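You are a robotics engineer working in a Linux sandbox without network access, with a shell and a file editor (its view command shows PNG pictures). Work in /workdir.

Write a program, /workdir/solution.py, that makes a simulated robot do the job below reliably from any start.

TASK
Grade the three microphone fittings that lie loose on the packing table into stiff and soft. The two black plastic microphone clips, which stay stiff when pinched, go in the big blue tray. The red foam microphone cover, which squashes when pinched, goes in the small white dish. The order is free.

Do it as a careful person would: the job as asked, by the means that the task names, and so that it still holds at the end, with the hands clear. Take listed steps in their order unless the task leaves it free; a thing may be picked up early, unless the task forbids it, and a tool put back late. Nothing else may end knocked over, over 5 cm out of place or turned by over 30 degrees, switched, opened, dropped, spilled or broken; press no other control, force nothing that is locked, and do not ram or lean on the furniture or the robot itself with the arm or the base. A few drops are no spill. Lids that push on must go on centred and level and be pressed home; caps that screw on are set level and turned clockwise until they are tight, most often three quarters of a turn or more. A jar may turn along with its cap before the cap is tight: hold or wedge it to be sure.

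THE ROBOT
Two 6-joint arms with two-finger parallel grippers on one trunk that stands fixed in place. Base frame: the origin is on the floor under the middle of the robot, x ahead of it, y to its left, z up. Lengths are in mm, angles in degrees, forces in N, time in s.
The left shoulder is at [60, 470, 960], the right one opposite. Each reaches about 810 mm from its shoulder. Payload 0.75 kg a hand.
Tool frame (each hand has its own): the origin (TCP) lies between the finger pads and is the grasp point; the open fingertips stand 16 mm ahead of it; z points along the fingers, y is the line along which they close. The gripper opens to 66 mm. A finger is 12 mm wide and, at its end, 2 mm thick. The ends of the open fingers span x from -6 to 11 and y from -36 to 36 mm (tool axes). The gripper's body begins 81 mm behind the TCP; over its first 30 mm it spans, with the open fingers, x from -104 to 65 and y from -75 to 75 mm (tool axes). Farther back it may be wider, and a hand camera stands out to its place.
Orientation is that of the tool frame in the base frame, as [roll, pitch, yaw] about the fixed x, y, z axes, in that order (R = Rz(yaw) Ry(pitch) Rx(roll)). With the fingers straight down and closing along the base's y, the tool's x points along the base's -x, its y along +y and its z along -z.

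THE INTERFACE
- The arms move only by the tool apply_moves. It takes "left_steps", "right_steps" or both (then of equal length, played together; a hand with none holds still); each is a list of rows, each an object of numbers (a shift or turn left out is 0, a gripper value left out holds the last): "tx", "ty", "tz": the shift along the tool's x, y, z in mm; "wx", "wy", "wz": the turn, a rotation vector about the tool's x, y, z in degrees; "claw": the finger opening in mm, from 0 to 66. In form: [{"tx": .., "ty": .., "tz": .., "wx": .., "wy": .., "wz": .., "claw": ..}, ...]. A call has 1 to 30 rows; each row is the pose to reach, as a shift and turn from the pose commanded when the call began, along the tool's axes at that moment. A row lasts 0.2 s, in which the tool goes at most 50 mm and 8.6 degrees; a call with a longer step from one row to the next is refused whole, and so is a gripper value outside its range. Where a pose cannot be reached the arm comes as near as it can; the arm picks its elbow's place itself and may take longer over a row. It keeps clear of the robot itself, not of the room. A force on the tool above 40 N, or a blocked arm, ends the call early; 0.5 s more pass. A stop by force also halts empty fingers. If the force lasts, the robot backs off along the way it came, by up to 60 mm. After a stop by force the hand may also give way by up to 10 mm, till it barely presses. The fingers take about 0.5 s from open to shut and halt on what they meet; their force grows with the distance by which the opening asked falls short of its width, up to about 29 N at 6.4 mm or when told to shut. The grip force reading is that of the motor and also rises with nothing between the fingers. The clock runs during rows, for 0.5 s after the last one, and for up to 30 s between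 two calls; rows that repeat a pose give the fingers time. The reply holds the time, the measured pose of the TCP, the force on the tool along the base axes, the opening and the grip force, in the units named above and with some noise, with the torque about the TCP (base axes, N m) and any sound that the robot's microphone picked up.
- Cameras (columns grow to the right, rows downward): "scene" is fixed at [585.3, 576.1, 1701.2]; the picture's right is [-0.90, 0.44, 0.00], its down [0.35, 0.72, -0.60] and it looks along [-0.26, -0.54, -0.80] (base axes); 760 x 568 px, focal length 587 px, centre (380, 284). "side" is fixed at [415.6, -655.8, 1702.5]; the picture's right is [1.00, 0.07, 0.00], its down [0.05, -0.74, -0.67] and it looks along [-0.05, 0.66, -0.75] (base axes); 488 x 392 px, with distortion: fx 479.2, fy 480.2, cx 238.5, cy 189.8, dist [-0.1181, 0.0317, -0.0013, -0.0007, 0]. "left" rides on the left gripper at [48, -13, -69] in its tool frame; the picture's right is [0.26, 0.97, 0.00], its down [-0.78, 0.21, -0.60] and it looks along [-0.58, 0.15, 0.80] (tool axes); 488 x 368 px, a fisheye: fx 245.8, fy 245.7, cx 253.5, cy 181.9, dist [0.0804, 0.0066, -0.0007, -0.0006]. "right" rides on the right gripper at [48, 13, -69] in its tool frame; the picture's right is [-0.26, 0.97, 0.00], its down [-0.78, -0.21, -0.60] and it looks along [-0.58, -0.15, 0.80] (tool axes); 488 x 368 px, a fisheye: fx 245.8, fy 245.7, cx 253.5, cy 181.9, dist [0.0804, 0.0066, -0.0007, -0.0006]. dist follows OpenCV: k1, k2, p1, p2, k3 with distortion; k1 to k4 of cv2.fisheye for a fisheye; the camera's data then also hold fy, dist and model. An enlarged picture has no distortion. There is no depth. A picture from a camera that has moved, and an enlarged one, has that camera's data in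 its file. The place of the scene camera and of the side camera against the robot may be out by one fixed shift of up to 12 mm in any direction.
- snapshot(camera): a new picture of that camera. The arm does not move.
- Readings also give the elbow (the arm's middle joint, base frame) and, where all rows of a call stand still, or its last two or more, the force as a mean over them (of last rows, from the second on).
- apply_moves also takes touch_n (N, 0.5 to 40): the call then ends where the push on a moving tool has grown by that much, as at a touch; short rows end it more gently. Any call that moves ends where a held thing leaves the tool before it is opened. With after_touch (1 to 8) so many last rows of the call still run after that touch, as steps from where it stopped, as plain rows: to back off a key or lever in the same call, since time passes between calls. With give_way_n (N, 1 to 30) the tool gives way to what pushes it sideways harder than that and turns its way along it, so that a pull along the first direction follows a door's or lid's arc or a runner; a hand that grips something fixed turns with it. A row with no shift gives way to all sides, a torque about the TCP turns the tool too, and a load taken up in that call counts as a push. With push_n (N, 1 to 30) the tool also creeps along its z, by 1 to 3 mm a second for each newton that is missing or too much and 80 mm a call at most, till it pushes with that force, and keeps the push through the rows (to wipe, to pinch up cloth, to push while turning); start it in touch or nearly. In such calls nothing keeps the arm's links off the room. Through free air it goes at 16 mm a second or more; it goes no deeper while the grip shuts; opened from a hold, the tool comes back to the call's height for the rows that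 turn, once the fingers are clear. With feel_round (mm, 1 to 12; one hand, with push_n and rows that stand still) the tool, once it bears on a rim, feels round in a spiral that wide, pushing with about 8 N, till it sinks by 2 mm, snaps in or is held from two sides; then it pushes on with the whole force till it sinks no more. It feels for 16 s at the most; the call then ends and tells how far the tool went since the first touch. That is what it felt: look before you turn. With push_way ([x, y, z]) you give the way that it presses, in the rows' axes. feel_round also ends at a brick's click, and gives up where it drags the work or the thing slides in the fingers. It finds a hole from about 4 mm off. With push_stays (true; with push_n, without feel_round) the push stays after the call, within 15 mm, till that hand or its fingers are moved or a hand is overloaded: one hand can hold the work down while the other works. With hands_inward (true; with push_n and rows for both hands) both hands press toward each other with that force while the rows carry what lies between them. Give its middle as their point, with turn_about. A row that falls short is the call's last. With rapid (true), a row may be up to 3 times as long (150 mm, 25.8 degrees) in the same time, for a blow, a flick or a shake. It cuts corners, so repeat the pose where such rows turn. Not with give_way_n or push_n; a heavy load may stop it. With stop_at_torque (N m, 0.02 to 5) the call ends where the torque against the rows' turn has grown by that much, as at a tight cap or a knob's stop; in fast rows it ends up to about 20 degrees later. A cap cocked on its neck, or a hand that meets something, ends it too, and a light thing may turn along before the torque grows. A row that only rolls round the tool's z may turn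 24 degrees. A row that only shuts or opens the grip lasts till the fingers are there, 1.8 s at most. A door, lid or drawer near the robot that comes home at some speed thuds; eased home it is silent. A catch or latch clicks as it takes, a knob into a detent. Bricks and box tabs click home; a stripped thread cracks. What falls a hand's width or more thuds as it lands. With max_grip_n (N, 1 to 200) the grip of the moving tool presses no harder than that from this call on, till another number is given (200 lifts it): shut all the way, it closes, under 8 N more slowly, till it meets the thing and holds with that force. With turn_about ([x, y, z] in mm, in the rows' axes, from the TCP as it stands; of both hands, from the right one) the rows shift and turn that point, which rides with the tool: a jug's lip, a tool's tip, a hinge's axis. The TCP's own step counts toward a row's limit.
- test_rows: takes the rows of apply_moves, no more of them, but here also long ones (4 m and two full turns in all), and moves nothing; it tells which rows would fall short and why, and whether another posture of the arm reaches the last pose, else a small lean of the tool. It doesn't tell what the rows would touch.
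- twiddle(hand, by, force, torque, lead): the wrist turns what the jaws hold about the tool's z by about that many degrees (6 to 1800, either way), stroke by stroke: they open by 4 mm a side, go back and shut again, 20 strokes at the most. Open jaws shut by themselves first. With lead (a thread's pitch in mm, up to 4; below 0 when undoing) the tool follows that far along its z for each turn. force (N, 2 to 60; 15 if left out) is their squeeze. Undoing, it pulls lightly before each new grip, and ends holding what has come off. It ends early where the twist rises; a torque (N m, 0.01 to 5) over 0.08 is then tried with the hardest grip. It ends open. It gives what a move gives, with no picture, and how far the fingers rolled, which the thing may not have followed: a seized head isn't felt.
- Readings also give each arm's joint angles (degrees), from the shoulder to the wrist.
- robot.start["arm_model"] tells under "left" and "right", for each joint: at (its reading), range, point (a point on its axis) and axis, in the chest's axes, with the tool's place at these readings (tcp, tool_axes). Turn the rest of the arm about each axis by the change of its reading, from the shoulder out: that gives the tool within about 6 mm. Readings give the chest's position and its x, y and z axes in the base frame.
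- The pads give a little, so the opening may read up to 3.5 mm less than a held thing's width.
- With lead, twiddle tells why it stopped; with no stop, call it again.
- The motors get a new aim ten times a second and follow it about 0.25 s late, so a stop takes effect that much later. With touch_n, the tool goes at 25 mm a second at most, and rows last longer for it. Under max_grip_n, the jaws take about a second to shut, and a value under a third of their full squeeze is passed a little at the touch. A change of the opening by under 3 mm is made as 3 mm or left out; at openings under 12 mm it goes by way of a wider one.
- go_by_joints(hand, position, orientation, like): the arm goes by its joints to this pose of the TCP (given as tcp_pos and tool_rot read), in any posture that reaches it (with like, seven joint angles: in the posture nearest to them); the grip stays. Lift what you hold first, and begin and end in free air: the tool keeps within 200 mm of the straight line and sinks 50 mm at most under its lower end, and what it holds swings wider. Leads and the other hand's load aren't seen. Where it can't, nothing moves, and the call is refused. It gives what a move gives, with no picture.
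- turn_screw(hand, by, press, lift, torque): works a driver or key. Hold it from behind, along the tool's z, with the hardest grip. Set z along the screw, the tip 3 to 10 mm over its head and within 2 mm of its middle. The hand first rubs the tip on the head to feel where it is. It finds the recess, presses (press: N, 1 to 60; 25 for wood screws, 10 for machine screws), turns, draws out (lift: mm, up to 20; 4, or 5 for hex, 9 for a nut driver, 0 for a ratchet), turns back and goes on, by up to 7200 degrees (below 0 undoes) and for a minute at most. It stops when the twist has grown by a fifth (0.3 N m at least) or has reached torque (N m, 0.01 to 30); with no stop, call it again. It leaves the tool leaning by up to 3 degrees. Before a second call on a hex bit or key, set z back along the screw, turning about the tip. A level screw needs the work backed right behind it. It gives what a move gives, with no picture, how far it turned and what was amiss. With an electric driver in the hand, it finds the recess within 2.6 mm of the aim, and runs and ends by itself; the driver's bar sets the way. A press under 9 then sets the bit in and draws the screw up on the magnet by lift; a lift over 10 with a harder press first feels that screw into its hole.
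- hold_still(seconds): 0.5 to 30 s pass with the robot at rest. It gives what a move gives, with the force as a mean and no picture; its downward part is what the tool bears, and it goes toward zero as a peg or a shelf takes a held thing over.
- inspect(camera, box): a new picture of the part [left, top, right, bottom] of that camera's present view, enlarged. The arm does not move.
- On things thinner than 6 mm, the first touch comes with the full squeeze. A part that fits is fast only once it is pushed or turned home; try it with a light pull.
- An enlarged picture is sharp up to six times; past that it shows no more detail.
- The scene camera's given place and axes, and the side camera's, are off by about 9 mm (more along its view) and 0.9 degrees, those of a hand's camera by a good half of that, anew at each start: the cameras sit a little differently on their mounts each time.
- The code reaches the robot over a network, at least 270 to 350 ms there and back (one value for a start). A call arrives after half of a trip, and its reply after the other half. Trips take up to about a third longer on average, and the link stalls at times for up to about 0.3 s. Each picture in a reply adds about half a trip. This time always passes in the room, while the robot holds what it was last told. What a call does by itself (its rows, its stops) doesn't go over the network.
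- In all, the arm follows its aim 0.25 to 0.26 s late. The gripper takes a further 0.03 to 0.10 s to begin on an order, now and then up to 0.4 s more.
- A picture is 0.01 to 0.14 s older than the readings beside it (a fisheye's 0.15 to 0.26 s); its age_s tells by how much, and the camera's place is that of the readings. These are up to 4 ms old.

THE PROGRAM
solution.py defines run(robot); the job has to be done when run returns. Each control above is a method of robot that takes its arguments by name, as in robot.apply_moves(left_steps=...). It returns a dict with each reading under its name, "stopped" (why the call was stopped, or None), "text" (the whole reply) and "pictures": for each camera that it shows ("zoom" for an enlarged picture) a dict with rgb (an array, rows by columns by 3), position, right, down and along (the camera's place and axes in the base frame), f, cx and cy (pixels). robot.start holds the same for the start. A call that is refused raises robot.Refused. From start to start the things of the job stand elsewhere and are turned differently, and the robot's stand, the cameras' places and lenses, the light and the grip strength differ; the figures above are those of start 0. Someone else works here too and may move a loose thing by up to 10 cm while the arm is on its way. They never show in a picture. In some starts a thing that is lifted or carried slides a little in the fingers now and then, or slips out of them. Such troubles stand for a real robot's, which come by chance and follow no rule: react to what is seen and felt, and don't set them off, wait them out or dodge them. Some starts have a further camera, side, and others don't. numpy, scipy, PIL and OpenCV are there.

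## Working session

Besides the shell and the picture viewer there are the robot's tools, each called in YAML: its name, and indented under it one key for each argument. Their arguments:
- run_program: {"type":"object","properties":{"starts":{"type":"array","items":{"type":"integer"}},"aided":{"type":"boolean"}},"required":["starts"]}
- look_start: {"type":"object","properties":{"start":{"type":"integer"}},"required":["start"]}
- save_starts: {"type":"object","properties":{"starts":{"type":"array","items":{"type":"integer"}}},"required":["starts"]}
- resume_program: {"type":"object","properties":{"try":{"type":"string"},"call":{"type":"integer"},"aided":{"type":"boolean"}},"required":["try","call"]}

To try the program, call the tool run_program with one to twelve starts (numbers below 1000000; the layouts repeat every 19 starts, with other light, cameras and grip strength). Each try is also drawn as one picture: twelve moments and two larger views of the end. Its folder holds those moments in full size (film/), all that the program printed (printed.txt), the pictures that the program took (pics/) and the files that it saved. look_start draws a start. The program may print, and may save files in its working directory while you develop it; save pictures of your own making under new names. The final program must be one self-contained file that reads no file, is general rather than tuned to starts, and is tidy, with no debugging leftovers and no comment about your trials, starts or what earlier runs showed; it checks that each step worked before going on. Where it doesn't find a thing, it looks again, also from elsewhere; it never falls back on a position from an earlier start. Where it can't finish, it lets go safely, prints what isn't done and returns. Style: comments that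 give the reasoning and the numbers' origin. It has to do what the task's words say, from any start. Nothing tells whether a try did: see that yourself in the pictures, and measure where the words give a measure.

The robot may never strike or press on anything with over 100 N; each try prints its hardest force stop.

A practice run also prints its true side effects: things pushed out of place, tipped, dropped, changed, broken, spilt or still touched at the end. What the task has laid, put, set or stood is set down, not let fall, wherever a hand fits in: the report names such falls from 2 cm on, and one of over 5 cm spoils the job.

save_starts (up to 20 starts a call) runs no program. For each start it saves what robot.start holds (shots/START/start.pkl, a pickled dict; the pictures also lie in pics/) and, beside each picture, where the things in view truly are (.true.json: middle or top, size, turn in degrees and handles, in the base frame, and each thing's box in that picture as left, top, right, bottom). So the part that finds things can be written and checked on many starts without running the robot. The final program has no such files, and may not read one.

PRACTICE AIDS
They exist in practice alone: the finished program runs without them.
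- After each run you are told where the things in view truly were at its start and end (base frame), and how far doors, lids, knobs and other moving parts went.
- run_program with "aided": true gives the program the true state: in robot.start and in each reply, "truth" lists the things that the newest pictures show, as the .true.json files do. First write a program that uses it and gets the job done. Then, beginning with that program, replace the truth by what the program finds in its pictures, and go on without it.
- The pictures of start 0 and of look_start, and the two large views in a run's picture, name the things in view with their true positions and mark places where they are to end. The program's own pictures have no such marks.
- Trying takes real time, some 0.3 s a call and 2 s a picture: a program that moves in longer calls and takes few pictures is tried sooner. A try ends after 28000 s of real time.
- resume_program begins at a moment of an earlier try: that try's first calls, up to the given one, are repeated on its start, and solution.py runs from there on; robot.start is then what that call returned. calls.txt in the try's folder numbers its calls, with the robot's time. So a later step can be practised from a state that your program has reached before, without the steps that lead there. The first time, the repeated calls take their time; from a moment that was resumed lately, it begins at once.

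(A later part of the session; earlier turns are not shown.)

```bash
cd /workdir; cat dev/p5_job.py; cat dev/wrap.py; cat dev/build.sh; cat dev/replay.py dev/mont.py
```

```text
# ---------------------------------------------------------------- the job

WANTED = ((FOAM, 1), (CLIP, 2))     # the tall cover goes first, which clears the way for the clips
PARKED = Pose(np.array([280.0, -430.0, 1130.0]), DOWNWARD)      # right hand, in front of its shoulder
ASIDE = Pose(np.array([300.0, 520.0, 1130.0]), DOWNWARD)        # left hand, out of the fixed cameras' way
TRAVEL_HEIGHT = TABLE + 130         # 70 for the cover, 17 for the fingertips, and 30 that the arm may sag
FAR_LOOK, NEAR_LOOK = 90.0, 40.0    # back from a grasp; at the nearer the fingertips are just over the thing
FARTHEST = 740.0                    # from the shoulder, with the tool leaning by 45 degrees
MOVED_BY = 130.0                    # someone may move a thing by 10 cm
FOAM_GRIP, LOOSE_GRIP = 8.0, 3.0
EMPTY = 2.5
ROUNDS = 16


class Job:
    def __init__(self, robot):
        self.robot, self.arm = robot, Arm(robot, "left")
        self.mount, self.open_hand_pictures = None, [robot.start["pictures"]["left"]]
        self.tray = self.dish = None
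        self.fittings = []          # those on the table or in their homes, as last seen by the hand
        self.grasp = None           # while something is held

    # ---- what is known

    def known(self, kind):
        return [thing for thing in self.fittings if thing.kind is kind]

    def home_of(self, thing):
        return self.tray if thing.kind is CLIP else self.dish

    def is_home(self, thing):
        """Its middle is so far inside the walls that it cannot be lying on one: by about its smallest half width."""
        return self.home_of(thing).inside_by(thing.middle) > (10 if thing.kind is CLIP else 22)

    def loose(self):
        return [thing for kind, _ in WANTED for thing in self.known(kind) if not self.is_home(thing)]

    def all_found(self):
        return bool(self.tray and self.dish) and all(len(self.known(kind)) == count for kind, count in WANTED)

    def others(self, *but):
        return [thing for thing in (self.tray, self.dish, *self.fittings) if thing not in but]

    # ---- looking

    def picture(self, camera):
        return self.robot.snapshot(camera=camera)["pictures"][camera]

    def hand_view(self):
        picture = self.picture("left")
        if self.mount is None:
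            self.open_hand_pictures.append(picture)
            self.mount = calibrate_mount(self.open_hand_pictures)
            if self.mount is None:
                raise Mishap("the fingers were not made out in the hand's picture")
        view = HandView(picture, self.mount)
        view.hide(finger_parts(self.arm.gap()), 3)
        if self.grasp:
            view.hide([self.grasp.load], 15)            # with room for it to have slid
        view.in_base_frame(self.arm.error)
        return view

    def look(self, expected=()):
        """Update all that the hand's camera shows well from here, and return the fittings among it.

        Fittings that are expected here are forgotten unless they are seen again.
        """
        view = self.hand_view()
        self.update_tray(view)
        # From the side, the foot of the dish's wall passes for its rim.
        if self.dish is None or view.shows(self.dish) > 0.4 and view.slant(self.dish) < 22:
            self.dish = find_dish(view, self.dish) or self.dish
        self.fittings = [thing for thing in self.fittings if thing not in expected]
        return [thing for kind, count in WANTED for thing in self.update_fittings(view, kind, count, expected)]

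    def update_tray(self, view):
        """The hand's error changes with the arm's posture, so the tray is measured anew only from close by."""
        if self.tray and (view.shows(self.tray) < 0.15 or self.tray.inside_by(view.reading.tcp) < -130):
            return
        for guess in filter(None, (self.tray, find_tray(view, self.tray))):
            tray, error = measure(view, guess, self.arm.error, DOUBT_BY_TRAY)
            if tray.score > 0.85 and view.shows(tray) > 0.15:
                self.tray, self.arm.error = tray, error
                view.in_base_frame(error)
                return

    def update_fittings(self, view, kind, count, expected):
        def credible(thing):        # in plain view a fitting scores over 0.62; less will do where one is expected
            return (thing.score > 0.62 and view.shows(thing) > 0.7 and view.slant(thing) < 55
                    or any(old.kind is kind and old.apart(thing) < 25 for old in expected))

        before = self.known(kind)
        seen = list(filter(credible, find_fittings(view, kind, self.arm.error)))[:count]
        for thing in seen:
            old = min(before, key=thing.apart, default=None)
            if old and (thing.apart(old) < 35 or len(self.known(kind)) == count):
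                before.remove(old)
                self.fittings.remove(old)
            self.fittings.append(thing)
        nearest = min(seen, key=lambda thing: norm(thing.middle - view.eye), default=None)
        if nearest and norm(nearest.middle - view.eye) < 220:       # near enough for its size to tell the height
            self.arm.error = measure(view, nearest, self.arm.error, DOUBT_BY_FITTING)[1]
            view.in_base_frame(self.arm.error)
        return seen

    def look_over(self, point, expected=()):
        self.travel(vantage(self.arm, point), 25)
        self.look(expected)

    def search(self, thorough):
        """Get hints from the fixed cameras and follow them up with the hand; if thorough, go over the whole table."""
        self.travel(ASIDE, 20)
        views = [View(self.picture(name)) for name in ("scene", "side") if name in self.robot.start["pictures"]]
        self.tray = best_of(find_tray(view) for view in views) or self.tray
        self.dish = best_of(find_dish(view) for view in views) or self.dish
        hints = distinct([thing for view in views for kind, _ in WANTED for thing in find_fittings(view, kind)],
                         lambda a, b: a.apart(b) < 50)
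        self.fittings = []
        for home in (self.tray, self.dish):
            if home:
                self.look_over(near_part(home))
        spots = [hint.middle for hint in hints if all(hint.apart(thing) > 50 for thing in self.fittings)]
        if thorough:
            spots += list(box((370, 540), (420, 240, 60, -100), [TABLE]))
        for spot in spots:
            if not self.all_found() and norm((spot - SHOULDER)[:2]) < FARTHEST:
                self.look_over(spot)

    def check_home(self, home):
        """Look into a tray or dish, and forget what was thought to be in it but is not seen there."""
        expected = [thing for thing in self.fittings if home.inside_by(thing.middle) > 0]
        self.look_over(np.mean([thing.middle for thing in expected] or [near_part(home)], axis=0), expected)

    # ---- moving

    def travel(self, goal, within):
        """Go to a pose; unless it is close by, over everything on the table."""
        here = self.arm.pose()
        if norm(goal.tcp - here.tcp) > 75 or angle_between(goal.axes, here.axes) > 20:
            for pose in (here, goal):
                if pose.tcp[2] < TRAVEL_HEIGHT - 15:
                    self.arm.go(self.arm.in_reach(raised(pose, TRAVEL_HEIGHT)), BRISK, 15)
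        self.arm.go(self.arm.in_reach(goal), BRISK, within)

    def approach(self, thing):
        """Close in on a thing, looking on the way, until it lies still right ahead of the fingers."""
        standoff = FAR_LOOK
        grasp = self.choose_grasp(thing)
        for _ in range(7):
            self.travel(backed(grasp.pose, standoff), standoff / 10)
            if standoff == NEAR_LOOK and abs(self.arm.gap() - grasp.gap) > 3:
                self.arm.open(grasp.gap)
            seen = [new for new in self.look([thing]) if new.kind is thing.kind and not self.is_home(new)]
            new = min(seen, key=thing.apart, default=None)
            if new is None or new.apart(thing) > MOVED_BY:
                raise Mishap(f"the {thing.kind.name} is no longer where it was")
            thing, planned, grasp = new, grasp.pose, self.choose_grasp(new)
            change = difference(grasp.pose, planned)
            if change < 8 and standoff == NEAR_LOOK:
                return grasp
            standoff = NEAR_LOOK if change < 20 else FAR_LOOK
        raise Mishap(f"the {thing.kind.name} does not lie still")

    def choose_grasp(self, thing):
        spot = near_part(self.home_of(thing))
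        grasp = plan_grasp(self.arm, thing, self.others(thing), self.arm.lean_needed(Pose(spot, upright(spot))))
        if grasp is None:
            raise Mishap(f"the fingers cannot get at the {thing.kind.name}")
        return grasp

    def pick(self, thing):
        """Take a thing. The pinch also grades it: a clip keeps its width, the cover loses over a third of it."""
        grasp = self.approach(thing)
        name, width = thing.kind.name, grasp.thing.rest.width
        self.arm.go(grasp.pose, SLOW, 2.5, tries=3)
        if norm(self.arm.pose().tcp - grasp.pose.tcp) > 6:
            raise Mishap(f"the fingers did not get round the {name}")
        self.arm.shut(FULL_SQUEEZE if thing.kind is CLIP else FOAM_GRIP)
        gap = self.arm.gap()
        if not (abs(gap - width) < 8 if thing.kind is CLIP else EMPTY < gap < width * 2 / 3):
            self.arm.open(grasp.gap)
            raise Mishap(f"the pinch on the {name} ended at {gap:.0f} mm")
        print(f"The {name}, {width} mm wide, pinches to {gap:.0f} mm: {'stiff' if thing.kind is CLIP else 'soft'}.")
        self.fittings.remove(grasp.thing)
        self.grasp = grasp

    def check_hold(self):
        if self.arm.gap() < EMPTY:
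            name, self.grasp = self.grasp.thing.kind.name, None
            raise Mishap(f"the {name} is not in the fingers")

    def choose_release(self):
        thing = self.grasp.thing
        home = self.home_of(thing)
        release = plan_release(self.arm, self.grasp, home, self.others(home))
        if release and thing.kind is CLIP and not any(self.is_home(clip) for clip in self.known(CLIP)):
            # The easiest place is left for the second clip, so that the gripper need not reach over the first.
            release = plan_release(self.arm, self.grasp, home, self.others(home) + [release.thing]) or release
        if release is None:
            raise Mishap(f"the hand cannot reach into the {home.kind.name}")
        return release

    def carry(self, goal):
        """Bring the load over a pose, just high enough to clear all near its way even if it swivels in the pads."""
        here = self.arm.pose()
        way = np.linspace(here.tcp, goal.tcp, 30) * [1, 1, 0]
        top = max([thing.points()[:, 2].max() for thing in self.others()
                   if thing.distance(way + thing.middle * UP).min() < 70], default=TABLE)
        height = top + 10 + PAD[2] + norm((self.grasp.load - PAD)[:, ::2]).max()
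        if here.tcp[2] < height - 8:
            self.arm.go(self.arm.in_reach(raised(here, height)), CARRYING, 8)
            self.check_hold()
        self.arm.go(self.arm.in_reach(raised(goal, height)), CARRYING, 8)
        self.check_hold()

    def place(self):
        """Carry the load to its home, look whether that is still where it was, set the load down and look again."""
        release = self.choose_release()
        for _ in range(3):
            self.carry(release.pose)
            self.look()
            planned, release = release, self.choose_release()
            if difference(release.pose, planned.pose) < 20:
                break
        if difference(release.pose, planned.pose) > 5:
            self.carry(release.pose)
        self.set_down(release)
        self.check_home(self.home_of(release.thing))

    def set_down(self, release):
        """Lower the load until it rests, let go and draw the fingers back the way they point.

        The force reading is too rough to tell the touch, but the arm is soft (0.35 N a mm): the load is sent
        4 mm into the floor, which presses it on gently.
        """
        tcp, axes = release.pose
        pressed = Pose(tcp - 4 * UP, axes)
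        self.arm.go(self.arm.in_reach(Pose(tcp + 30 * UP, axes)), CARRYING, 8, tries=3)
        if not self.arm.go(pressed, SLOW, 8, tries=1):
            # It has slid or swivelled and touches early. In a loose grip the floor rights it.
            self.arm.shut(LOOSE_GRIP)
            self.arm.go(pressed, SLOW, 8, tries=2)
        self.check_hold()
        if self.arm.pose().tcp[2] > tcp[2] + 15:
            self.arm.shut(FOAM_GRIP)
            raise Mishap(f"something is in the way of the {release.thing.kind.name}")
        self.arm.open(self.grasp.release_gap)
        self.grasp = None
        self.fittings.append(release.thing)
        self.withdraw()

    def withdraw(self):
        self.arm.go(self.arm.in_reach(backed(self.arm.pose(), 60)), CARRYING, 10)
        self.arm.open(FULL_GAP)

    # ---- the whole

    def recover(self):
        """After a mishap: free the empty hand and look at the place from above."""
        if self.grasp and self.arm.gap() < EMPTY:
            self.grasp = None
        if not self.grasp:
            place = self.arm.pose().tcp
            self.withdraw()
            self.look_over(np.r_[place[:2], TABLE])

    def work(self):
        searches, troubled = 0, False
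        for _ in range(ROUNDS):
            try:
                if troubled:
                    troubled = False
                    self.recover()
                if self.grasp:
                    self.place()
                elif self.tray and self.dish and self.loose():
                    self.pick(self.loose()[0])
                    self.place()
                elif not self.all_found():
                    searches += 1
                    self.search(thorough=searches > 1)
                else:
                    self.check_home(self.dish)
                    if self.all_found() and not self.loose():
                        return True
            except Mishap as mishap:
                print(f"Trying again, as {mishap}.")
                troubled = True
        return False


def best_of(things):
    return max(filter(None, things), key=lambda thing: thing.score, default=None)


def run(robot):
    Arm(robot, "right").go(PARKED, BRISK, 30)
    job = Job(robot)
    done = job.work()
    job.travel(ASIDE, 30)
    print("Done." if done else "Not done.")


# ======== development logging (not part of the final program)
import pickle as _pk, time as _tm, traceback as _tb
_OUT = open("out.txt", "w"); _LOG = []
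def _P(*a): print(*a, file=_OUT, flush=True)
def _d(t): return None if t is None else (t.kind.name, [r is t.rest for r in t.kind.rests].index(True), round(float(t.middle[0]), 1), round(float(t.middle[1]), 1), round(float(wrap(t.yaw))), round(float(t.score), 2))
_S = dict(call=0, truth=None, pic=None, view=None, n=0)
def _hook(cls, name, after=None, before=None):
    f = getattr(cls, name)
    def g(self, *a, **k):
        if before: before(self, *a, **k)
        r = f(self, *a, **k)
        if after: after(self, r, *a, **k)
        return r
    setattr(cls, name, g)
def _play(self, rows, **o):
    _S['call'] += 1
    self.reply = r = self.robot.apply_moves(**{self.side + "_steps": rows}, **o)
    if r["stopped"] or 'claw' in rows[0] or 'sound' in r['text'].lower():
        _P('   call', _S['call'], (rows[-1], o) if 'claw' in rows[0] else '', 'gap', self.gap(), 'F', r[self.side + '_gripper_force'], 'STOP ' + r['text'][:400] if r['stopped'] else '', {k: v for k, v in r.items() if 'sound' in k})
    if r["stopped"]: raise Mishap(f"the {self.side} hand was stopped: {r['stopped']}")
Arm.play = _play
_hook(Arm, 'glide', lambda s, r, goal, step: _P('   glide', _S['call'], np.round(to_numbers(goal)).astype(int), 'D %.0f' % s.stretch(goal), 'miss', np.round(s.pose().tcp - goal.tcp, 1), '%.1fdeg' % norm(turn_vector(s.pose().axes @ goal.axes.T)), 'F %.0f' % norm(np.array(s.reply[s.side + '_wrist_force'])), 'gap', s.gap(), 'q6 %.0f' % s.reply[s.side + '_joint angles'][6], 't', s.reply['time_s']))
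def _picture(self, camera):
    _S['call'] += 1
    r = self.robot.snapshot(camera=camera); _S['truth'] = r.get('truth'); _S['pic'] = r["pictures"][camera]
    return _S['pic']
Job.picture = _picture
def _hv(s, v):
    _S['view'] = v
    _LOG.append(dict(pic=_S['pic'], mount=s.mount, error=s.arm.error, gap=s.arm.gap(), load=s.grasp and s.grasp.load, known=[_d(t) for t in (s.tray, s.dish, *s.fittings)], truth=_S['truth']))
_hook(Job, 'hand_view', _hv)
_ff = find_fittings
def find_fittings(view, kind, error=None):
    r = _ff(view, kind, error)
    if r: _P('     found', [_d(t)[1:] + (round(view.shows(t), 2), round(view.slant(t))) for t in r], kind.name)
    return r
def _look(s, seen, *a):
    v = _S['view']; im = (255 * (v.rgb / 255) ** .75).astype(np.uint8)
    im[(v.clear < .5)] += np.uint8([25, 0, 0]) * (im[(v.clear < .5)][:, :1] < 220)
    for t in filter(None, (s.tray, s.dish, *s.fittings)):
        for q in v.project(outline(t.parts(), v.eye, 3)[0]): cv2.circle(im, tuple(np.round(q).astype(int)), 0, (0, 255, 0) if t in seen else (255, 0, 255), -1)
    cv2.putText(im, str(_S['n']), (4, 360), 0, .7, (255, 255, 0), 2); cv2.imwrite('look%02d.png' % _S['n'], im[:, :, ::-1])
    _P('LOOK', _S['n'], 'call', _S['call'], 'err', np.round(s.arm.error, 1), _d(s.tray) and _d(s.tray)[2:] + (round(v.shows(s.tray), 2),), _d(s.dish) and _d(s.dish)[2:], [_d(t) for t in s.fittings]); _S['n'] += 1
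    if _S['truth']: _P('     truth', [(t['name'][:4], t['centre'], t.get('yaw'), t.get('tilt')) for t in _S['truth'] if 'centre' in t and any(w in t['name'] for w in ('clip', 'foam', 'tray', 'dish'))])
_hook(Job, 'look', _look)
_hook(Job, 'choose_grasp', lambda s, g, t: _P('  grasp', np.round(to_numbers(g.pose)).astype(int), 'roll %.0f' % turn_vector(g.square.T @ g.pose.axes)[0], 'twist %.0f' % (to_numbers(g.pose)[5] - azimuth(g.pose.tcp)), 'room %.0f' % room_left(g.pose.tcp + gripper_points(g.gap) @ g.pose.axes.T, s.others(t))))
_hook(Job, 'choose_release', lambda s, r: _P('  release', np.round(to_numbers(r.pose)).astype(int), _d(r.thing), 'tilt %.0f' % np.degrees(np.arccos(min(1, (r.pose.axes @ s.grasp.square.T)[2, 2]))), 'room %.0f' % room_left(r.pose.tcp + gripper_points(s.grasp.release_gap) @ r.pose.axes.T, s.others())))
for _n in ('search', 'pick', 'place', 'set_down', 'recover', 'check_home'):
    _hook(Job, _n, None, lambda s, *a, _n=_n, **k: _P('==', _n, 'call', _S['call']))
_print = print
def print(*a, **k):
    _print(*a, **k)
    if 'file' not in k: _print('PRINT', *a, file=_OUT, flush=True)
_run = run
def run(robot):
    t0 = _tm.process_time()
    try: _run(robot)
    except Exception: _P(_tb.format_exc()); raise
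    finally:
        _P('cpu', round(_tm.process_time() - t0)); _pk.dump(_LOG, open('looks.pkl', 'wb'))
#!/bin/bash
cd /workdir/dev; cat p1_shapes.py p2_vision.py p3_arm.py p4_plan.py p5_job.py > all.py
if [ "$1" = final ]; then cp all.py ../solution.py; else cat all.py wrap.py > ../solution.py; fi
python3 -m py_compile ../solution.py && rm -rf ../__pycache__; wc -l all.py
import pickle,json,glob,sys,time
exec(open('/workdir/dev/all.py').read())
KINDS={k.name:k for k in (CLIP,FOAM,TRAY,DISH)}
def thing(d): return d and Thing(KINDS[d[0]],KINDS[d[0]].rests[d[1]],d[2],d[3],d[4],d[5])
def D(t): return t and (round(t.middle[0],1).item(),round(t.middle[1],1).item(),round(float(wrap(t.yaw)),1),round(float(t.score),2))
def load(run):
    out=[]
    for l in pickle.load(open(f'/workdir/runs/{run}/looks.pkl','rb')):
        v=HandView(l['pic'],l['mount']);v.hide(finger_parts(l['gap']),3)
        if l['load'] is not None: v.hide([l['load']],15)
        v.in_base_frame(l['error']);out.append((v,l,[thing(d) for d in l['known']]))
    return out
import sys,glob,cv2,numpy as np
fs=sorted(glob.glob(sys.argv[1]+'/look*.png'))
if len(sys.argv)>2: fs=[fs[int(k)] for k in sys.argv[2:]]
ims=[cv2.imread(f) for f in fs];n=4 if len(ims)>6 else 3 if len(ims)>4 else len(ims) if len(ims)<4 else 2
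ims+=[ims[0]*0]*(-len(ims)%n)
cv2.imwrite('/tmp/a.png',np.vstack([np.hstack(ims[k:k+n]) for k in range(0,len(ims),n)]))
```

```bash
cd /workdir/runs/008_start16; ls | head -50; cut -c1-260 out.txt | head -150
```

```text
calls.txt
film
film.png
look00.png
look01.png
look02.png
look03.png
look04.png
look05.png
look06.png
look07.png
look08.png
look09.png
look10.png
look11.png
look12.png
look13.png
look14.png
look15.png
look16.png
look17.png
look18.png
look19.png
look20.png
look21.png
look22.png
looks.pkl
out.txt
pics
printed.txt
solution.py
   glide 1 [ 280 -430 1130    0    0    0] D 998 miss [ 2.4 -0.7 -2.4] 0.8deg F 12 gap 65.9 q6 10 t 3.2
== search call 1
   glide 2 [ 300  520 1130    0    0    0] D 444 miss [ 0.1 -1.1 -0.1] 0.6deg F 5 gap 65.9 q6 -12 t 6.1
     found [(0, 434.9, 247.0, 11, 0.58, 1.0, 49)] foam cover
     found [(0, 296.8, 128.7, 21, 0.54, 1.0, 51)] clip
     found [(0, 420.7, 213.9, -12, 0.94, 1.0, 50), (1, 546.3, -357.1, 0, 0.51, 1.0, 29)] foam cover
     found [(0, 536.2, 76.0, -107, 0.75, 1.0, 46), (0, 445.2, 70.4, -58, 0.72, 1.0, 46)] clip
   glide 5 [ 386   42 1092  -15  -11  -54] D 575 miss [ 1.4  6.3 -3. ] 0.8deg F 26 gap 65.9 q6 -2 t 15.4
     found [(0, 544.4, 83.5, -114, 0.62, 1.0, 39), (0, 454.1, 81.6, -62, 0.58, 1.0, 25)] clip
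LOOK 0 call 6 err [0. 0. 0.] (472.0, -112.0, 90, 0.89, 0.84) (433.5, 384.0, 90, 0.67) [('clip', 0, 544.4, 83.5, -114, 0.62)]
     truth [('micr', [445.0, 77.0, 878.0], -62.0, 15), ('micr', [536.0, 82.0, 878.0], -108.0, 15), ('foam', [420.0, 220.0, 895.0], None, None), ('outg', [470.0, -110.0, 885.0], 90.0, 0), ('pick', [420.0, 360.0, 867.0], 90.0, 0)]
   glide 7 [ 440  396 1092    1    6  -13] D 525 miss [ 0.4 -7.6 -8.6] 1.1deg F 15 gap 65.9 q6 -1 t 20.9
     found [(0, 422.5, 228.5, -2, 0.94, 1.0, 30)] foam cover
     found [(0, 448.2, 96.3, -62, 0.68, 1.0, 46)] clip
LOOK 1 call 8 err [0. 0. 0.] (472.0, -112.0, 90, 0.89, 0.12) (421.8, 370.8, 90, 0.81) [('clip', 0, 544.4, 83.5, -114, 0.62), ('foam cover', 0, 422.5, 228.5, -2, 0.94), ('clip', 0, 448.2, 96.3, -62, 0.68)]
     truth [('micr', [445.0, 77.0, 878.0], -62.0, 15), ('micr', [536.0, 82.0, 878.0], -108.0, 15), ('foam', [420.0, 220.0, 895.0], None, None), ('pick', [420.0, 360.0, 867.0], 90.0, 0)]
== pick call 8
  grasp [425 228 926   0   0 -19] roll 0 twist 15 room 12
   glide 9 [ 425  228 1016    0    0  -19] D 507 miss [1.9 7.  8.3] 0.9deg F 5 gap 65.9 q6 15 t 25.1
   glide 10 [ 425  228 1016    0    0  -19] D 507 miss [ 1.7 -1.1  1.9] 1.0deg F 8 gap 65.9 q6 15 t 26.3
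     found [(0, 424.1, 224.0, 0, 0.96, 1.0, 14)] foam cover
LOOK 2 call 11 err [ 2.2 -0.   0. ] (472.0, -112.0, 90, 0.89, 0.17) (421.8, 370.8, 90, 0.81) [('clip', 0, 544.4, 83.5, -114, 0.62), ('clip', 0, 448.2, 96.3, -62, 0.68), ('foam cover', 0, 424.1, 224.0, 0, 0.96)]
     truth [('micr', [445.0, 77.0, 878.0], -62.0, 15), ('micr', [536.0, 82.0, 878.0], -108.0, 15), ('foam', [420.0, 220.0, 895.0], None, None), ('pick', [420.0, 360.0, 867.0], 90.0, 0), ('outg', [470.0, -110.0, 885.0], 90.0, 0)]
  grasp [426 223 926   0   0 -19] roll 0 twist 15 room 12
   glide 12 [426 223 966   0   0 -19] D 487 miss [-2.1 -0.7  1.5] 0.2deg F 8 gap 65.9 q6 15 t 29.7
     found [(0, 422.7, 221.6, -3, 0.95, 1.0, 19)] foam cover
LOOK 3 call 13 err [ 2. -0.  0.] (472.0, -112.0, 90, 0.89, 0.1) (421.8, 370.8, 90, 0.81) [('clip', 0, 544.4, 83.5, -114, 0.62), ('clip', 0, 448.2, 96.3, -62, 0.68), ('foam cover', 0, 422.7, 221.6, -3, 0.95)]
     truth [('micr', [445.0, 77.0, 878.0], -62.0, 15), ('micr', [536.0, 82.0, 878.0], -108.0, 15), ('foam', [420.0, 220.0, 895.0], None, None), ('pick', [420.0, 360.0, 867.0], 90.0, 0), ('outg', [470.0, -110.0, 885.0], 90.0, 0)]
  grasp [425 221 926   0   0 -19] roll 0 twist 15 room 12
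   glide 14 [425 221 926   0   0 -19] D 472 miss [ 0.9 -1.1 -1.5] 0.4deg F 7 gap 65.9 q6 15 t 34.3
   call 15 ({'claw': 0.0}, {'max_grip_n': 8.0}) gap 7.9 F 4.8  {}
PRINT The foam cover, 60 mm wide, pinches to 8 mm: soft.
== place call 15
  release [424 370 929   0   0 -15] ('foam cover', 0, 421.8, 370.8, 1, 0.0) tilt 0 room 12
   glide 16 [424 220 953   0   1 -19] D 483 miss [ -1.5   0.8 -16.1] 1.9deg F 9 gap 7.9 q6 15 t 42.5
   glide 17 [424 220 953   0   1 -19] D 483 miss [-0.4  0.1 -2.5] 0.4deg F 9 gap 7.9 q6 15 t 43.6
   glide 18 [424 370 953   0   0 -15] D 423 miss [ 3.1 -3.7  4.5] 1.3deg F 17 gap 7.9 q6 -0 t 46.2
     found [(0, 533.1, 86.6, -110, 0.72, 0.78, 65)] clip
LOOK 4 call 19 err [ 2. -0.  0.] (472.0, -112.0, 90, 0.89, 0.09) (421.8, 370.8, 90, 0.81) [('clip', 0, 544.4, 83.5, -114, 0.62), ('clip', 0, 448.2, 96.3, -62, 0.68)]
     truth [('micr', [445.0, 77.0, 878.0], -62.0, 15), ('micr', [536.0, 82.0, 878.0], -108.0, 15), ('foam', [423.0, 365.0, 928.0], None, None), ('pick', [420.0, 360.0, 867.0], 90.0, 0)]
  release [424 370 929   0   0 -15] ('foam cover', 0, 421.8, 370.8, 1, 0.0) tilt 0 room 12
== set_down call 19
   glide 20 [424 370 959   0   0 -15] D 426 miss [-0.4  0.5 -0.1] 0.5deg F 11 gap 7.9 q6 -0 t 50.4
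   glide 21 [424 370 925   0   0 -15] D 411 miss [ 0.4  1.4 13.2] 1.7deg F 8 gap 7.9 q6 0 t 52.3
   call 22 ({'claw': 0.0}, {'max_grip_n': 3.0}) gap 7.9 F 5.1  {}
   glide 23 [424 370 925   0   0 -15] D 411 miss [-0.1  0.7  0.9] 0.2deg F 7 gap 7.9 q6 0 t 54.9
   call 24 ({'claw': 66.0}, {'max_grip_n': 200}) gap 65.9 F 0.1  {}
   glide 25 [424 371 984   0   0 -15] D 438 miss [ -1.4  -0.4 -15.3] 2.2deg F 8 gap 65.9 q6 0 t 58.1
   glide 26 [424 371 984   0   0 -15] D 438 miss [-1.3 -0.1 -1.3] 0.2deg F 7 gap 65.9 q6 0 t 59.3
   call 27 ({'claw': 66.0}, {'max_grip_n': 200}) gap 65.9 F 0.1  {}
== check_home call 27
   glide 28 [ 429  382 1120    2    6  -15] D 536 miss [-4.9  1.2 11.1] 2.1deg F 19 gap 65.9 q6 -2 t 62.5
     found [(0, 426.1, 379.5, 1, 0.97, 1.0, 9)] foam cover
     found [(0, 450.2, 94.7, -62, 0.73, 1.0, 42)] clip
LOOK 5 call 29 err [ 2. -0.  0.] (472.0, -112.0, 90, 0.89, 0.18) (423.5, 371.0, 90, 0.51) [('clip', 0, 544.4, 83.5, -114, 0.62), ('foam cover', 0, 426.1, 379.5, 1, 0.97), ('clip', 0, 450.2, 94.7, -62, 0.73)]
     truth [('micr', [445.0, 77.0, 878.0], -62.0, 15), ('micr', [536.0, 82.0, 878.0], -108.0, 15), ('foam', [423.0, 370.0, 898.0], None, None), ('pick', [420.0, 360.0, 867.0], 90.0, 0)]
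== pick call 29
  grasp [532  89 900  -5 -11 -24] roll 0 twist 15 room 12
   glide 30 [515  96 988  -5 -11 -24] D 592 miss [ 0.7  3.3 -0.5] 0.8deg F 31 gap 65.9 q6 16 t 67.6
     found [(0, 541.5, 80.1, -108, 0.64, 1.0, 28)] clip
LOOK 6 call 31 err [ 6.8 -1.   0.5] (470.7, -109.6, 90, 1.0, 0.17) (423.5, 371.0, 90, 0.51) [('foam cover', 0, 426.1, 379.5, 1, 0.97), ('clip', 0, 450.2, 94.7, -62, 0.73), ('clip', 0, 541.5, 80.1, -108, 0.64)]
     truth [('micr', [445.0, 77.0, 878.0], -62.0, 15), ('micr', [536.0, 82.0, 878.0], -108.0, 15), ('foam', [423.0, 370.0, 898.0], None, None), ('outg', [470.0, -110.0, 885.0], 90.0, 0), ('pick', [420.0, 360.0, 867.0], 90.0, 0)]
  grasp [529  84 900  -4 -11 -18] roll 0 twist 21 room 12
   glide 32 [521  87 939  -4 -11 -18] D 586 miss [ 1.8 -2.3  5.3] 0.7deg F 10 gap 65.9 q6 23 t 70.6
   glide 33 [521  87 939  -4 -11 -18] D 586 miss [ 0.3 -0.8 -5.3] 0.2deg F 14 gap 65.9 q6 24 t 71.8
   glide 34 [521  87 939  -4 -11 -18] D 586 miss [-1.   0.8 -5.9] 0.9deg F 26 gap 65.9 q6 24 t 72.9
   glide 35 [521  87 939  -4 -11 -18] D 586 miss [-0.7  0.3 -5.6] 0.7deg F 3 gap 65.9 q6 24 t 74.1
   glide 36 [521  87 939  -4 -11 -18] D 586 miss [-1.4 -0.8 -5.3] 0.5deg F 8 gap 65.9 q6 23 t 75.2
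   glide 37 [521  87 939  -4 -11 -18] D 586 miss [ 0.3  0.  -4.9] 0.4deg F 25 gap 65.9 q6 23 t 76.4
   call 38 ({'claw': 50.0}, {'max_grip_n': 200}) gap 50.0 F 0.1  {}
LOOK 7 call 39 err [ 6.8 -1.   0.5] (470.7, -109.6, 90, 1.0, 0.07) (423.5, 371.0, 90, 0.51) [('foam cover', 0, 426.1, 379.5, 1, 0.97), ('clip', 0, 450.2, 94.7, -62, 0.73)]
     truth [('micr', [445.0, 77.0, 878.0], -62.0, 15), ('micr', [536.0, 82.0, 878.0], -108.0, 15), ('foam', [423.0, 370.0, 898.0], None, None), ('outg', [470.0, -110.0, 885.0], 90.0, 0), ('pick', [420.0, 360.0, 867.0], 90.0, 0)]
PRINT Trying again, as the clip is no longer where it was.
== recover call 39
   glide 40 [510  91 993  -4 -11 -18] D 595 miss [ 1.1  2.  -4.5] 0.4deg F 10 gap 50.0 q6 23 t 81.2
   call 41 ({'claw': 66.0}, {'max_grip_n': 200}) gap 65.9 F 0.1  {}
   glide 42 [ 479  139 1075   -8   -9  -40] D 579 miss [ 0.4 -2.8  3.1] 1.1deg F 29 gap 65.9 q6 -1 t 84.5
     found [(0, 541.5, 75.6, -108, 0.84, 1.0, 30)] clip
LOOK 8 call 43 err [ 7.6 -2.1  1.6] (473.7, -115.3, 91, 1.0, 0.57) (423.5, 371.0, 90, 0.51) [('foam cover', 0, 426.1, 379.5, 1, 0.97), ('clip', 0, 450.2, 94.7, -62, 0.73), ('clip', 0, 541.5, 75.6, -108, 0.84)]
     truth [('micr', [445.0, 77.0, 878.0], -62.0, 15), ('micr', [536.0, 82.0, 878.0], -108.0, 15), ('foam', [423.0, 370.0, 898.0], None, None), ('pick', [420.0, 360.0, 867.0], 90.0, 0), ('outg', [470.0, -110.0, 885.0], 90.0, 0)]
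== pick call 43
  grasp [439  88 900   6 -11  28] roll 0 twist 73 room 12
   glide 44 [422  80 988   6 -11  28] D 568 miss [-3.1  3.5 18.1] 1.7deg F 14 gap 65.9 q6 80 t 90.0
   glide 45 [422  80 988   6 -11  28] D 568 miss [-1.9  2.1 -2.5] 0.6deg F 25 gap 65.9 q6 80 t 91.1
     found [(2, 441.3, 72.0, 29, 0.5, 1.0, 26)] clip
LOOK 9 call 46 err [ 8.1 -1.8  2. ] (477.7, -115.9, 90, 1.0, 0.15) (423.5, 371.0, 90, 0.51) [('foam cover', 0, 426.1, 379.5, 1, 0.97), ('clip', 0, 541.5, 75.6, -108, 0.84), ('clip', 2, 441.3, 72.0, 29, 0.5)]
     truth [('micr', [445.0, 77.0, 878.0], -62.0, 15), ('micr', [536.0, 82.0, 878.0], -108.0, 15), ('foam', [423.0, 370.0, 898.0], None, None), ('outg', [470.0, -110.0, 885.0], 90.0, 0), ('pick', [420.0, 360.0, 867.0], 90.0, 0)]
  grasp [442  72 917   6 -11  29] roll 0 twist 75 room 12
   glide 47 [ 425   63 1005    6  -11   29] D 587 miss [ 0.9 -1.4 -0.3] 0.3deg F 31 gap 65.9 q6 80 t 94.9
     found [(0, 542.7, 82.5, -107, 0.66, 0.88, 43)] clip
LOOK 10 call 48 err [ 8.1 -1.6  2. ] (477.3, -111.9, 90, 0.98, 0.2) (423.5, 371.0, 90, 0.51) [('foam cover', 0, 426.1, 379.5, 1, 0.97), ('clip', 0, 542.7, 82.5, -107, 0.66)]
     truth [('micr', [445.0, 77.0, 878.0], -62.0, 15), ('micr', [536.0, 82.0, 878.0], -108.0, 15), ('foam', [423.0, 370.0, 898.0], None, None), ('outg', [470.0, -110.0, 885.0], 90.0, 0), ('pick', [420.0, 360.0, 867.0], 90.0, 0)]
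  grasp [530  87 900  -4 -11 -17] roll 0 twist 22 room 12
   glide 49 [512  92 988  -4 -11 -17] D 590 miss [-0.6 -2.3  1.2] 0.3deg F 11 gap 65.9 q6 25 t 100.1
     found [(0, 538.7, 79.1, -108, 0.6, 1.0, 28)] clip
LOOK 11 call 50 err [ 7. -2.  2.] (474.0, -114.6, 90, 1.0, 0.16) (423.5, 371.0, 90, 0.51) [('foam cover', 0, 426.1, 379.5, 1, 0.97), ('clip', 0, 538.7, 79.1, -108, 0.6)]
     truth [('micr', [445.0, 77.0, 878.0], -62.0, 15), ('micr', [536.0, 82.0, 878.0], -108.0, 15), ('foam', [423.0, 370.0, 898.0], None, None), ('outg', [470.0, -110.0, 885.0], 90.0, 0), ('pick', [420.0, 360.0, 867.0], 90.0, 0)]
  grasp [526  83 900  -4 -11 -18] roll 0 twist 22 room 12
   glide 51 [518  86 939  -4 -11 -18] D 583 miss [ 1.  -0.9  4.6] 0.5deg F 9 gap 65.9 q6 25 t 103.2
   glide 52 [518  86 939  -4 -11 -18] D 583 miss [ 1.9  0.7 -1.1] 0.1deg F 10 gap 65.9 q6 25 t 104.3
   call 53 ({'claw': 50.0}, {'max_grip_n': 200}) gap 50.0 F 0.0  {}
LOOK 12 call 54 err [ 7. -2.  2.] (474.0, -114.6, 90, 1.0, 0.07) (423.5, 371.0, 90, 0.51) [('foam cover', 0, 426.1, 379.5, 1, 0.97)]
     truth [('micr', [445.0, 77.0, 878.0], -62.0, 15), ('micr', [536.0, 82.0, 878.0], -108.0, 15), ('foam', [423.0, 370.0, 898.0], None, None), ('outg', [470.0, -110.0, 885.0], 90.0, 0), ('pick', [420.0, 360.0, 867.0], 90.0, 0)]
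PRINT Trying again, as the clip is no longer where it was.
== recover call 54
   glide 55 [508  91 990  -3 -11 -18] D 591 miss [ -0.1   1.4 -23.8] 2.3deg F 9 gap 50.0 q6 25 t 109.2
   glide 56 [508  91 990  -3 -11 -18] D 591 miss [0.4 0.3 1.6] 0.3deg F 9 gap 50.0 q6 24 t 110.5
   call 57 ({'claw': 66.0}, {'max_grip_n': 200}) gap 65.9 F 0.1  {}
   glide 58 [ 477  140 1075   -8   -9  -40] D 575 miss [ 0.  -2.6  6.5] 1.3deg F 28 gap 65.9 q6 -1 t 113.7
     found [(0, 539.9, 76.0, -108, 0.84, 1.0, 30), (1, 445.7, 71.6, -55, 0.52, 0.83, 20)] clip
LOOK 13 call 59 err [ 7.2 -2.1  2.1] (472.2, -114.7, 91, 0.99, 0.56) (423.5, 371.0, 90, 0.51) [('foam cover', 0, 426.1, 379.5, 1, 0.97), ('clip', 0, 539.9, 76.0, -108, 0.84)]
     truth [('micr', [445.0, 77.0, 878.0], -62.0, 15), ('micr', [536.0, 82.0, 878.0], -108.0, 15), ('foam', [423.0, 370.0, 898.0], None, None), ('pick', [420.0, 360.0, 867.0], 90.0, 0), ('outg', [470.0, -110.0, 885.0], 90.0, 0)]
== pick call 59
  grasp [527  80 900  -4 -11 -18] roll 0 twist 22 room 12
   glide 60 [509  86 988  -4 -11 -18] D 593 miss [-3.6  5.1 15.9] 1.1deg F 32 gap 65.9 q6 24 t 117.6
   glide 61 [509  86 988  -4 -11 -18] D 593 miss [ 1.9  0.9 -0.5] 0.3deg F 33 gap 65.9 q6 25 t 118.7
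     found [(0, 538.2, 78.2, -108, 0.6, 1.0, 29)] clip
LOOK 14 call 62 err [ 6.6 -2.4  2.2] (473.7, -115.6, 90, 1.0, 0.16) (423.5, 371.0, 90, 0.51) [('foam cover', 0, 426.1, 379.5, 1, 0.97), ('clip', 0, 538.2, 78.2, -108, 0.6)]
     truth [('micr', [445.0, 77.0, 878.0], -62.0, 15), ('micr', [536.0, 82.0, 878.0], -108.0, 15), ('foam', [423.0, 370.0, 898.0], None, None), ('outg', [470.0, -110.0, 885.0], 90.0, 0), ('pick', [420.0, 360.0, 867.0], 90.0, 0)]
  grasp [526  82 900  -4 -11 -18] roll 0 twist 22 room 12
   glide 63 [518  85 939  -4 -11 -18] D 584 miss [-1.1 -4.   5.7] 0.6deg F 10 gap 65.9 q6 26 t 121.9
   glide 64 [518  85 939  -4 -11 -18] D 584 miss [ 0.9  0.1 -1.2] 0.2deg F 10 gap 65.9 q6 25 t 123.0
   call 65 ({'claw': 50.0}, {'max_grip_n': 200}) gap 50.0 F 0.1  {}
     found [(0, 538.9, 78.9, -108, 0.59, 1.0, 36)] clip
LOOK 15 call 66 err [ 5.5 -2.4  2.2] (473.7, -115.6, 90, 1.0, 0.07) (423.5, 371.0, 90, 0.51) [('foam cover', 0, 426.1, 379.5, 1, 0.97), ('clip', 0, 538.9, 78.9, -108, 0.59)]
     truth [('micr', [445.0, 77.0, 878.0], -62.0, 15), ('micr', [536.0, 82.0, 878.0], -108.0, 15), ('foam', [423.0, 370.0, 898.0], None, None), ('outg', [470.0, -110.0, 885.0], 90.0, 0), ('pick', [420.0, 360.0, 867.0], 90.0, 0)]
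  grasp [526  83 900  -4 -11 -18] roll 0 twist 22 room 12
   glide 67 [526  83 900  -4 -11 -18] D 582 miss [-0.7 -1.1  0.7] 0.1deg F 8 gap 50.0 q6 25 t 128.1
   call 68 ({'claw': 0.0}, {'max_grip_n': 200}) gap 32.8 F 33.4  {}
PRINT The clip, 34 mm wide, pinches to 33 mm: stiff.
== place call 68
  release [481 -11 902 -18  -6 -85] ('clip', 0, 484.2, -26.9, -174, 0.0) tilt 8 room 12
   glide 69 [526  82 979  -6 -14 -18] D 594 miss [ -0.5   1.6 -31.3] 3.0deg F 10 gap 32.8 q6 24 t 131.9
   glide 70 [526  82 979  -6 -14 -18] D 594 miss [0.2 0.4 1.8] 0.2deg F 32 gap 32.8 q6 24 t 133.2
   glide 71 [481 -11 979 -23 -10 -85] D 594 miss [ 1.7  2.3 22.5] 2.0deg F 7 gap 32.8 q6 -39 t 136.7
   glide 72 [481 -11 979 -23 -10 -85] D 594 miss [0.1 0.5 7.6] 0.7deg F 4 gap 32.8 q6 -39 t 138.0
LOOK 16 call 73 err [ 6. -2.  2.] (470.4, -113.9, 90, 1.0, 0.3) (423.5, 371.0, 90, 0.51) [('foam cover', 0, 426.1, 379.5, 1, 0.97)]
     truth [('micr', [445.0, 77.0, 878.0], -62.0, 15), ('micr', [486.0, -23.0, 970.0], -173.0, 8), ('foam', [423.0, 370.0, 898.0], None, None), ('outg', [470.0, -110.0, 885.0], 90.0, 0)]
  release [478 -10 902 -18  -6 -85] ('clip', 0, 481.2, -25.2, -174, 0.0) tilt 8 room 12
== set_down call 73
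   glide 74 [478 -10 932 -19  -6 -85] D 594 miss [-0.5 -1.  -1.7] 0.4deg F 10 gap 32.8 q6 -39 t 142.0
   glide 75 [478 -10 898 -18  -6 -85] D 589 miss [ 0.5 -1.9  2.5] 0.3deg F 10 gap 32.8 q6 -39 t 144.0
   call 76 ({'claw': 44.0}, {'max_grip_n': 200}) gap 43.9 F 0.1  {}
   glide 77 [473   8 957 -19  -6 -85] D 588 miss [ -0.4  -2.5 -25.6] 1.9deg F 34 gap 43.9 q6 -39 t 147.1
   glide 78 [473   8 957 -19  -6 -85] D 588 miss [-1.   0.3 -0.8] 0.3deg F 23 gap 43.9 q6 -39 t 148.6
   call 79 ({'claw': 66.0}, {'max_grip_n': 200}) gap 65.9 F 0.0  {}
== check_home call 79
   glide 80 [472   9 990 -19  -6 -85] D 595 miss [-2.4  1.6 -3.2] 0.7deg F 9 gap 65.9 q6 -39 t 151.4
   glide 81 [ 429   56 1082  -15  -13  -50] D 574 miss [1.7 0.9 8.2] 1.1deg F 30 gap 65.9 q6 -1 t 153.9
     found [(0, 488.8, -35.9, -170, 0.78, 1.0, 35)] clip
```

```bash
cd /workdir/runs/008_start16; cut -c1-260 out.txt | sed -n 150,215p; python3 /workdir/dev/mont.py /workdir/runs/008_start16 0 6 7 9 10 12 13 15
```

```text
     found [(0, 488.8, -35.9, -170, 0.78, 1.0, 35)] clip
LOOK 17 call 82 err [ 5.1 -2.5  1.6] (473.7, -115.9, 91, 0.99, 0.71) (423.5, 371.0, 90, 0.51) [('foam cover', 0, 426.1, 379.5, 1, 0.97), ('clip', 0, 488.8, -35.9, -170, 0.78)]
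     truth [('micr', [445.0, 77.0, 878.0], -62.0, 15), ('micr', [482.0, -26.0, 881.0], -171.0, 15), ('foam', [423.0, 370.0, 898.0], None, None), ('outg', [470.0, -110.0, 885.0], 90.0, 0), ('pick', [420.0, 360.0, 867.0], 90.0, 0)]
== search call 82
   glide 83 [ 300  520 1130    0    0    0] D 436 miss [-2.8  3.1 -1.1] 2.4deg F 11 gap 65.9 q6 -13 t 159.3
     found [(0, 436.4, 391.7, -12, 0.96, 1.0, 44)] foam cover
     found [(0, 423.4, 367.2, 11, 0.93, 1.0, 54), (1, 546.5, -357.2, 0, 0.51, 1.0, 29)] foam cover
     found [(0, 445.3, 70.4, -58, 0.71, 1.0, 46), (3, 491.7, -61.0, 116, 0.6, 1.0, 41), (0, 482.8, -26.7, -173, 0.51, 1.0, 42)] clip
   glide 86 [ 386   42 1092  -15  -11  -54] D 575 miss [ 0.3  5.4 -4.6] 1.3deg F 26 gap 65.9 q6 -1 t 168.3
     found [(0, 498.8, -30.4, -170, 0.8, 1.0, 38), (0, 455.4, 78.4, -62, 0.58, 1.0, 25)] clip
LOOK 18 call 87 err [ 7.7 -0.8  0.2] (485.9, -109.8, 90, 0.85, 0.83) (482.4, -334.0, 95, 0.29) [('clip', 0, 498.8, -30.4, -170, 0.8)]
     truth [('micr', [445.0, 77.0, 878.0], -62.0, 15), ('micr', [482.0, -26.0, 881.0], -171.0, 15), ('foam', [423.0, 370.0, 898.0], None, None), ('outg', [470.0, -110.0, 885.0], 90.0, 0), ('pick', [420.0, 360.0, 867.0], 90.0, 0)]
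   glide 88 [ 410 -169 1002  -45  -24  -62] D 597 miss [-2.4  1.5 -2.6] 1.4deg F 31 gap 65.9 q6 -2 t 172.8
LOOK 19 call 89 err [ 3.3 -1.4  0.6] (475.6, -112.6, 88, 1.0, 0.35) (482.4, -334.0, 95, 0.29) [('clip', 0, 498.8, -30.4, -170, 0.8)]
     truth [('micr', [445.0, 77.0, 878.0], -62.0, 15), ('micr', [482.0, -26.0, 881.0], -171.0, 15), ('foam', [423.0, 370.0, 898.0], None, None), ('outg', [470.0, -110.0, 885.0], 90.0, 0)]
   glide 90 [ 442  403 1120    1    6  -12] D 541 miss [  2.   -6.5 -16.3] 2.1deg F 17 gap 65.9 q6 -1 t 178.7
     found [(0, 423.0, 373.4, 3, 0.98, 1.0, 6)] foam cover
     found [(0, 446.9, 85.3, -62, 0.73, 1.0, 46)] clip
LOOK 20 call 91 err [ 3.3 -1.4  0.6] (475.6, -112.6, 88, 1.0, 0.16) (482.4, -334.0, 95, 0.29) [('clip', 0, 498.8, -30.4, -170, 0.8), ('foam cover', 0, 423.0, 373.4, 3, 0.98), ('clip', 0, 446.9, 85.3, -62, 0.73)]
     truth [('micr', [445.0, 77.0, 878.0], -62.0, 15), ('micr', [482.0, -26.0, 881.0], -171.0, 15), ('foam', [423.0, 370.0, 898.0], None, None), ('pick', [420.0, 360.0, 867.0], 90.0, 0)]
== pick call 91
  grasp [418 375 925 -11 -43 -15] roll 0 twist -0 room 12
   glide 92 [358 391 990 -11 -43 -15] D 239 miss [1.1 5.7 2. ] 0.6deg F 12 gap 65.9 q6 0 t 183.7
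     found [(0, 422.1, 366.3, 4, 0.85, 1.0, 53)] foam cover
     found [(0, 430.0, 89.8, -69, 0.61, 0.71, 70), (0, 633.7, -2.1, -111, 0.52, 1.0, 77)] clip
LOOK 21 call 93 err [-1.2 -1.4  0.6] (475.6, -112.6, 88, 1.0, 0.4) (482.4, -334.0, 95, 0.29) [('clip', 0, 498.8, -30.4, -170, 0.8), ('clip', 0, 446.9, 85.3, -62, 0.73), ('foam cover', 0, 422.1, 366.3, 4, 0.85)]
     truth [('micr', [445.0, 77.0, 878.0], -62.0, 15), ('micr', [482.0, -26.0, 881.0], -171.0, 15), ('foam', [423.0, 370.0, 898.0], None, None), ('pick', [420.0, 360.0, 867.0], 90.0, 0)]
  grasp [417 368 925 -12 -42 -16] roll 0 twist 0 room 12
   glide 94 [390 375 954 -12 -42 -16] D 247 miss [-4.3  1.5  2.3] 0.6deg F 10 gap 65.9 q6 10 t 187.9
   glide 95 [390 375 954 -12 -42 -16] D 247 miss [ 0.5 -1.3 -0.6] 0.3deg F 12 gap 65.9 q6 9 t 189.2
     found [(0, 421.9, 364.6, -7, 0.91, 1.0, 57)] foam cover
LOOK 22 call 96 err [-2.3 -1.4  0.6] (475.6, -112.6, 88, 1.0, 0.16) (482.4, -334.0, 95, 0.29) [('clip', 0, 498.8, -30.4, -170, 0.8), ('clip', 0, 446.9, 85.3, -62, 0.73), ('foam cover', 0, 421.9, 364.6, -7, 0.91)]
     truth [('micr', [445.0, 77.0, 878.0], -62.0, 15), ('micr', [482.0, -26.0, 881.0], -171.0, 15), ('foam', [423.0, 370.0, 898.0], None, None), ('pick', [420.0, 360.0, 867.0], 90.0, 0)]
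  grasp [417 366 925 -12 -42 -16] roll 0 twist 0 room 12
   glide 97 [417 366 925 -12 -42 -16] D 258 miss [1.  1.4 0.8] 0.4deg F 11 gap 65.9 q6 9 t 194.0
   call 98 ({'claw': 0.0}, {'max_grip_n': 8.0}) gap 6.5 F 8.5  {}
PRINT The foam cover, 60 mm wide, pinches to 6 mm: soft.
== place call 98
PRINT Trying again, as the hand cannot reach into the white dish.
== recover call 98
== place call 98
PRINT Trying again, as the hand cannot reach into the white dish.
== recover call 98
== place call 98
PRINT Trying again, as the hand cannot reach into the white dish.
== recover call 98
== place call 98
PRINT Trying again, as the hand cannot reach into the white dish.
== recover call 98
== place call 98
PRINT Trying again, as the hand cannot reach into the white dish.
== recover call 98
== place call 98
PRINT Trying again, as the hand cannot reach into the white dish.
== recover call 98
== place call 98
PRINT Trying again, as the hand cannot reach into the white dish.
== recover call 98
== place call 98
PRINT Trying again, as the hand cannot reach into the white dish.
== recover call 98
== place call 98
PRINT Trying again, as the hand cannot reach into the white dish.
== recover call 98
== place call 98
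PRINT Trying again, as the hand cannot reach into the white dish.
```

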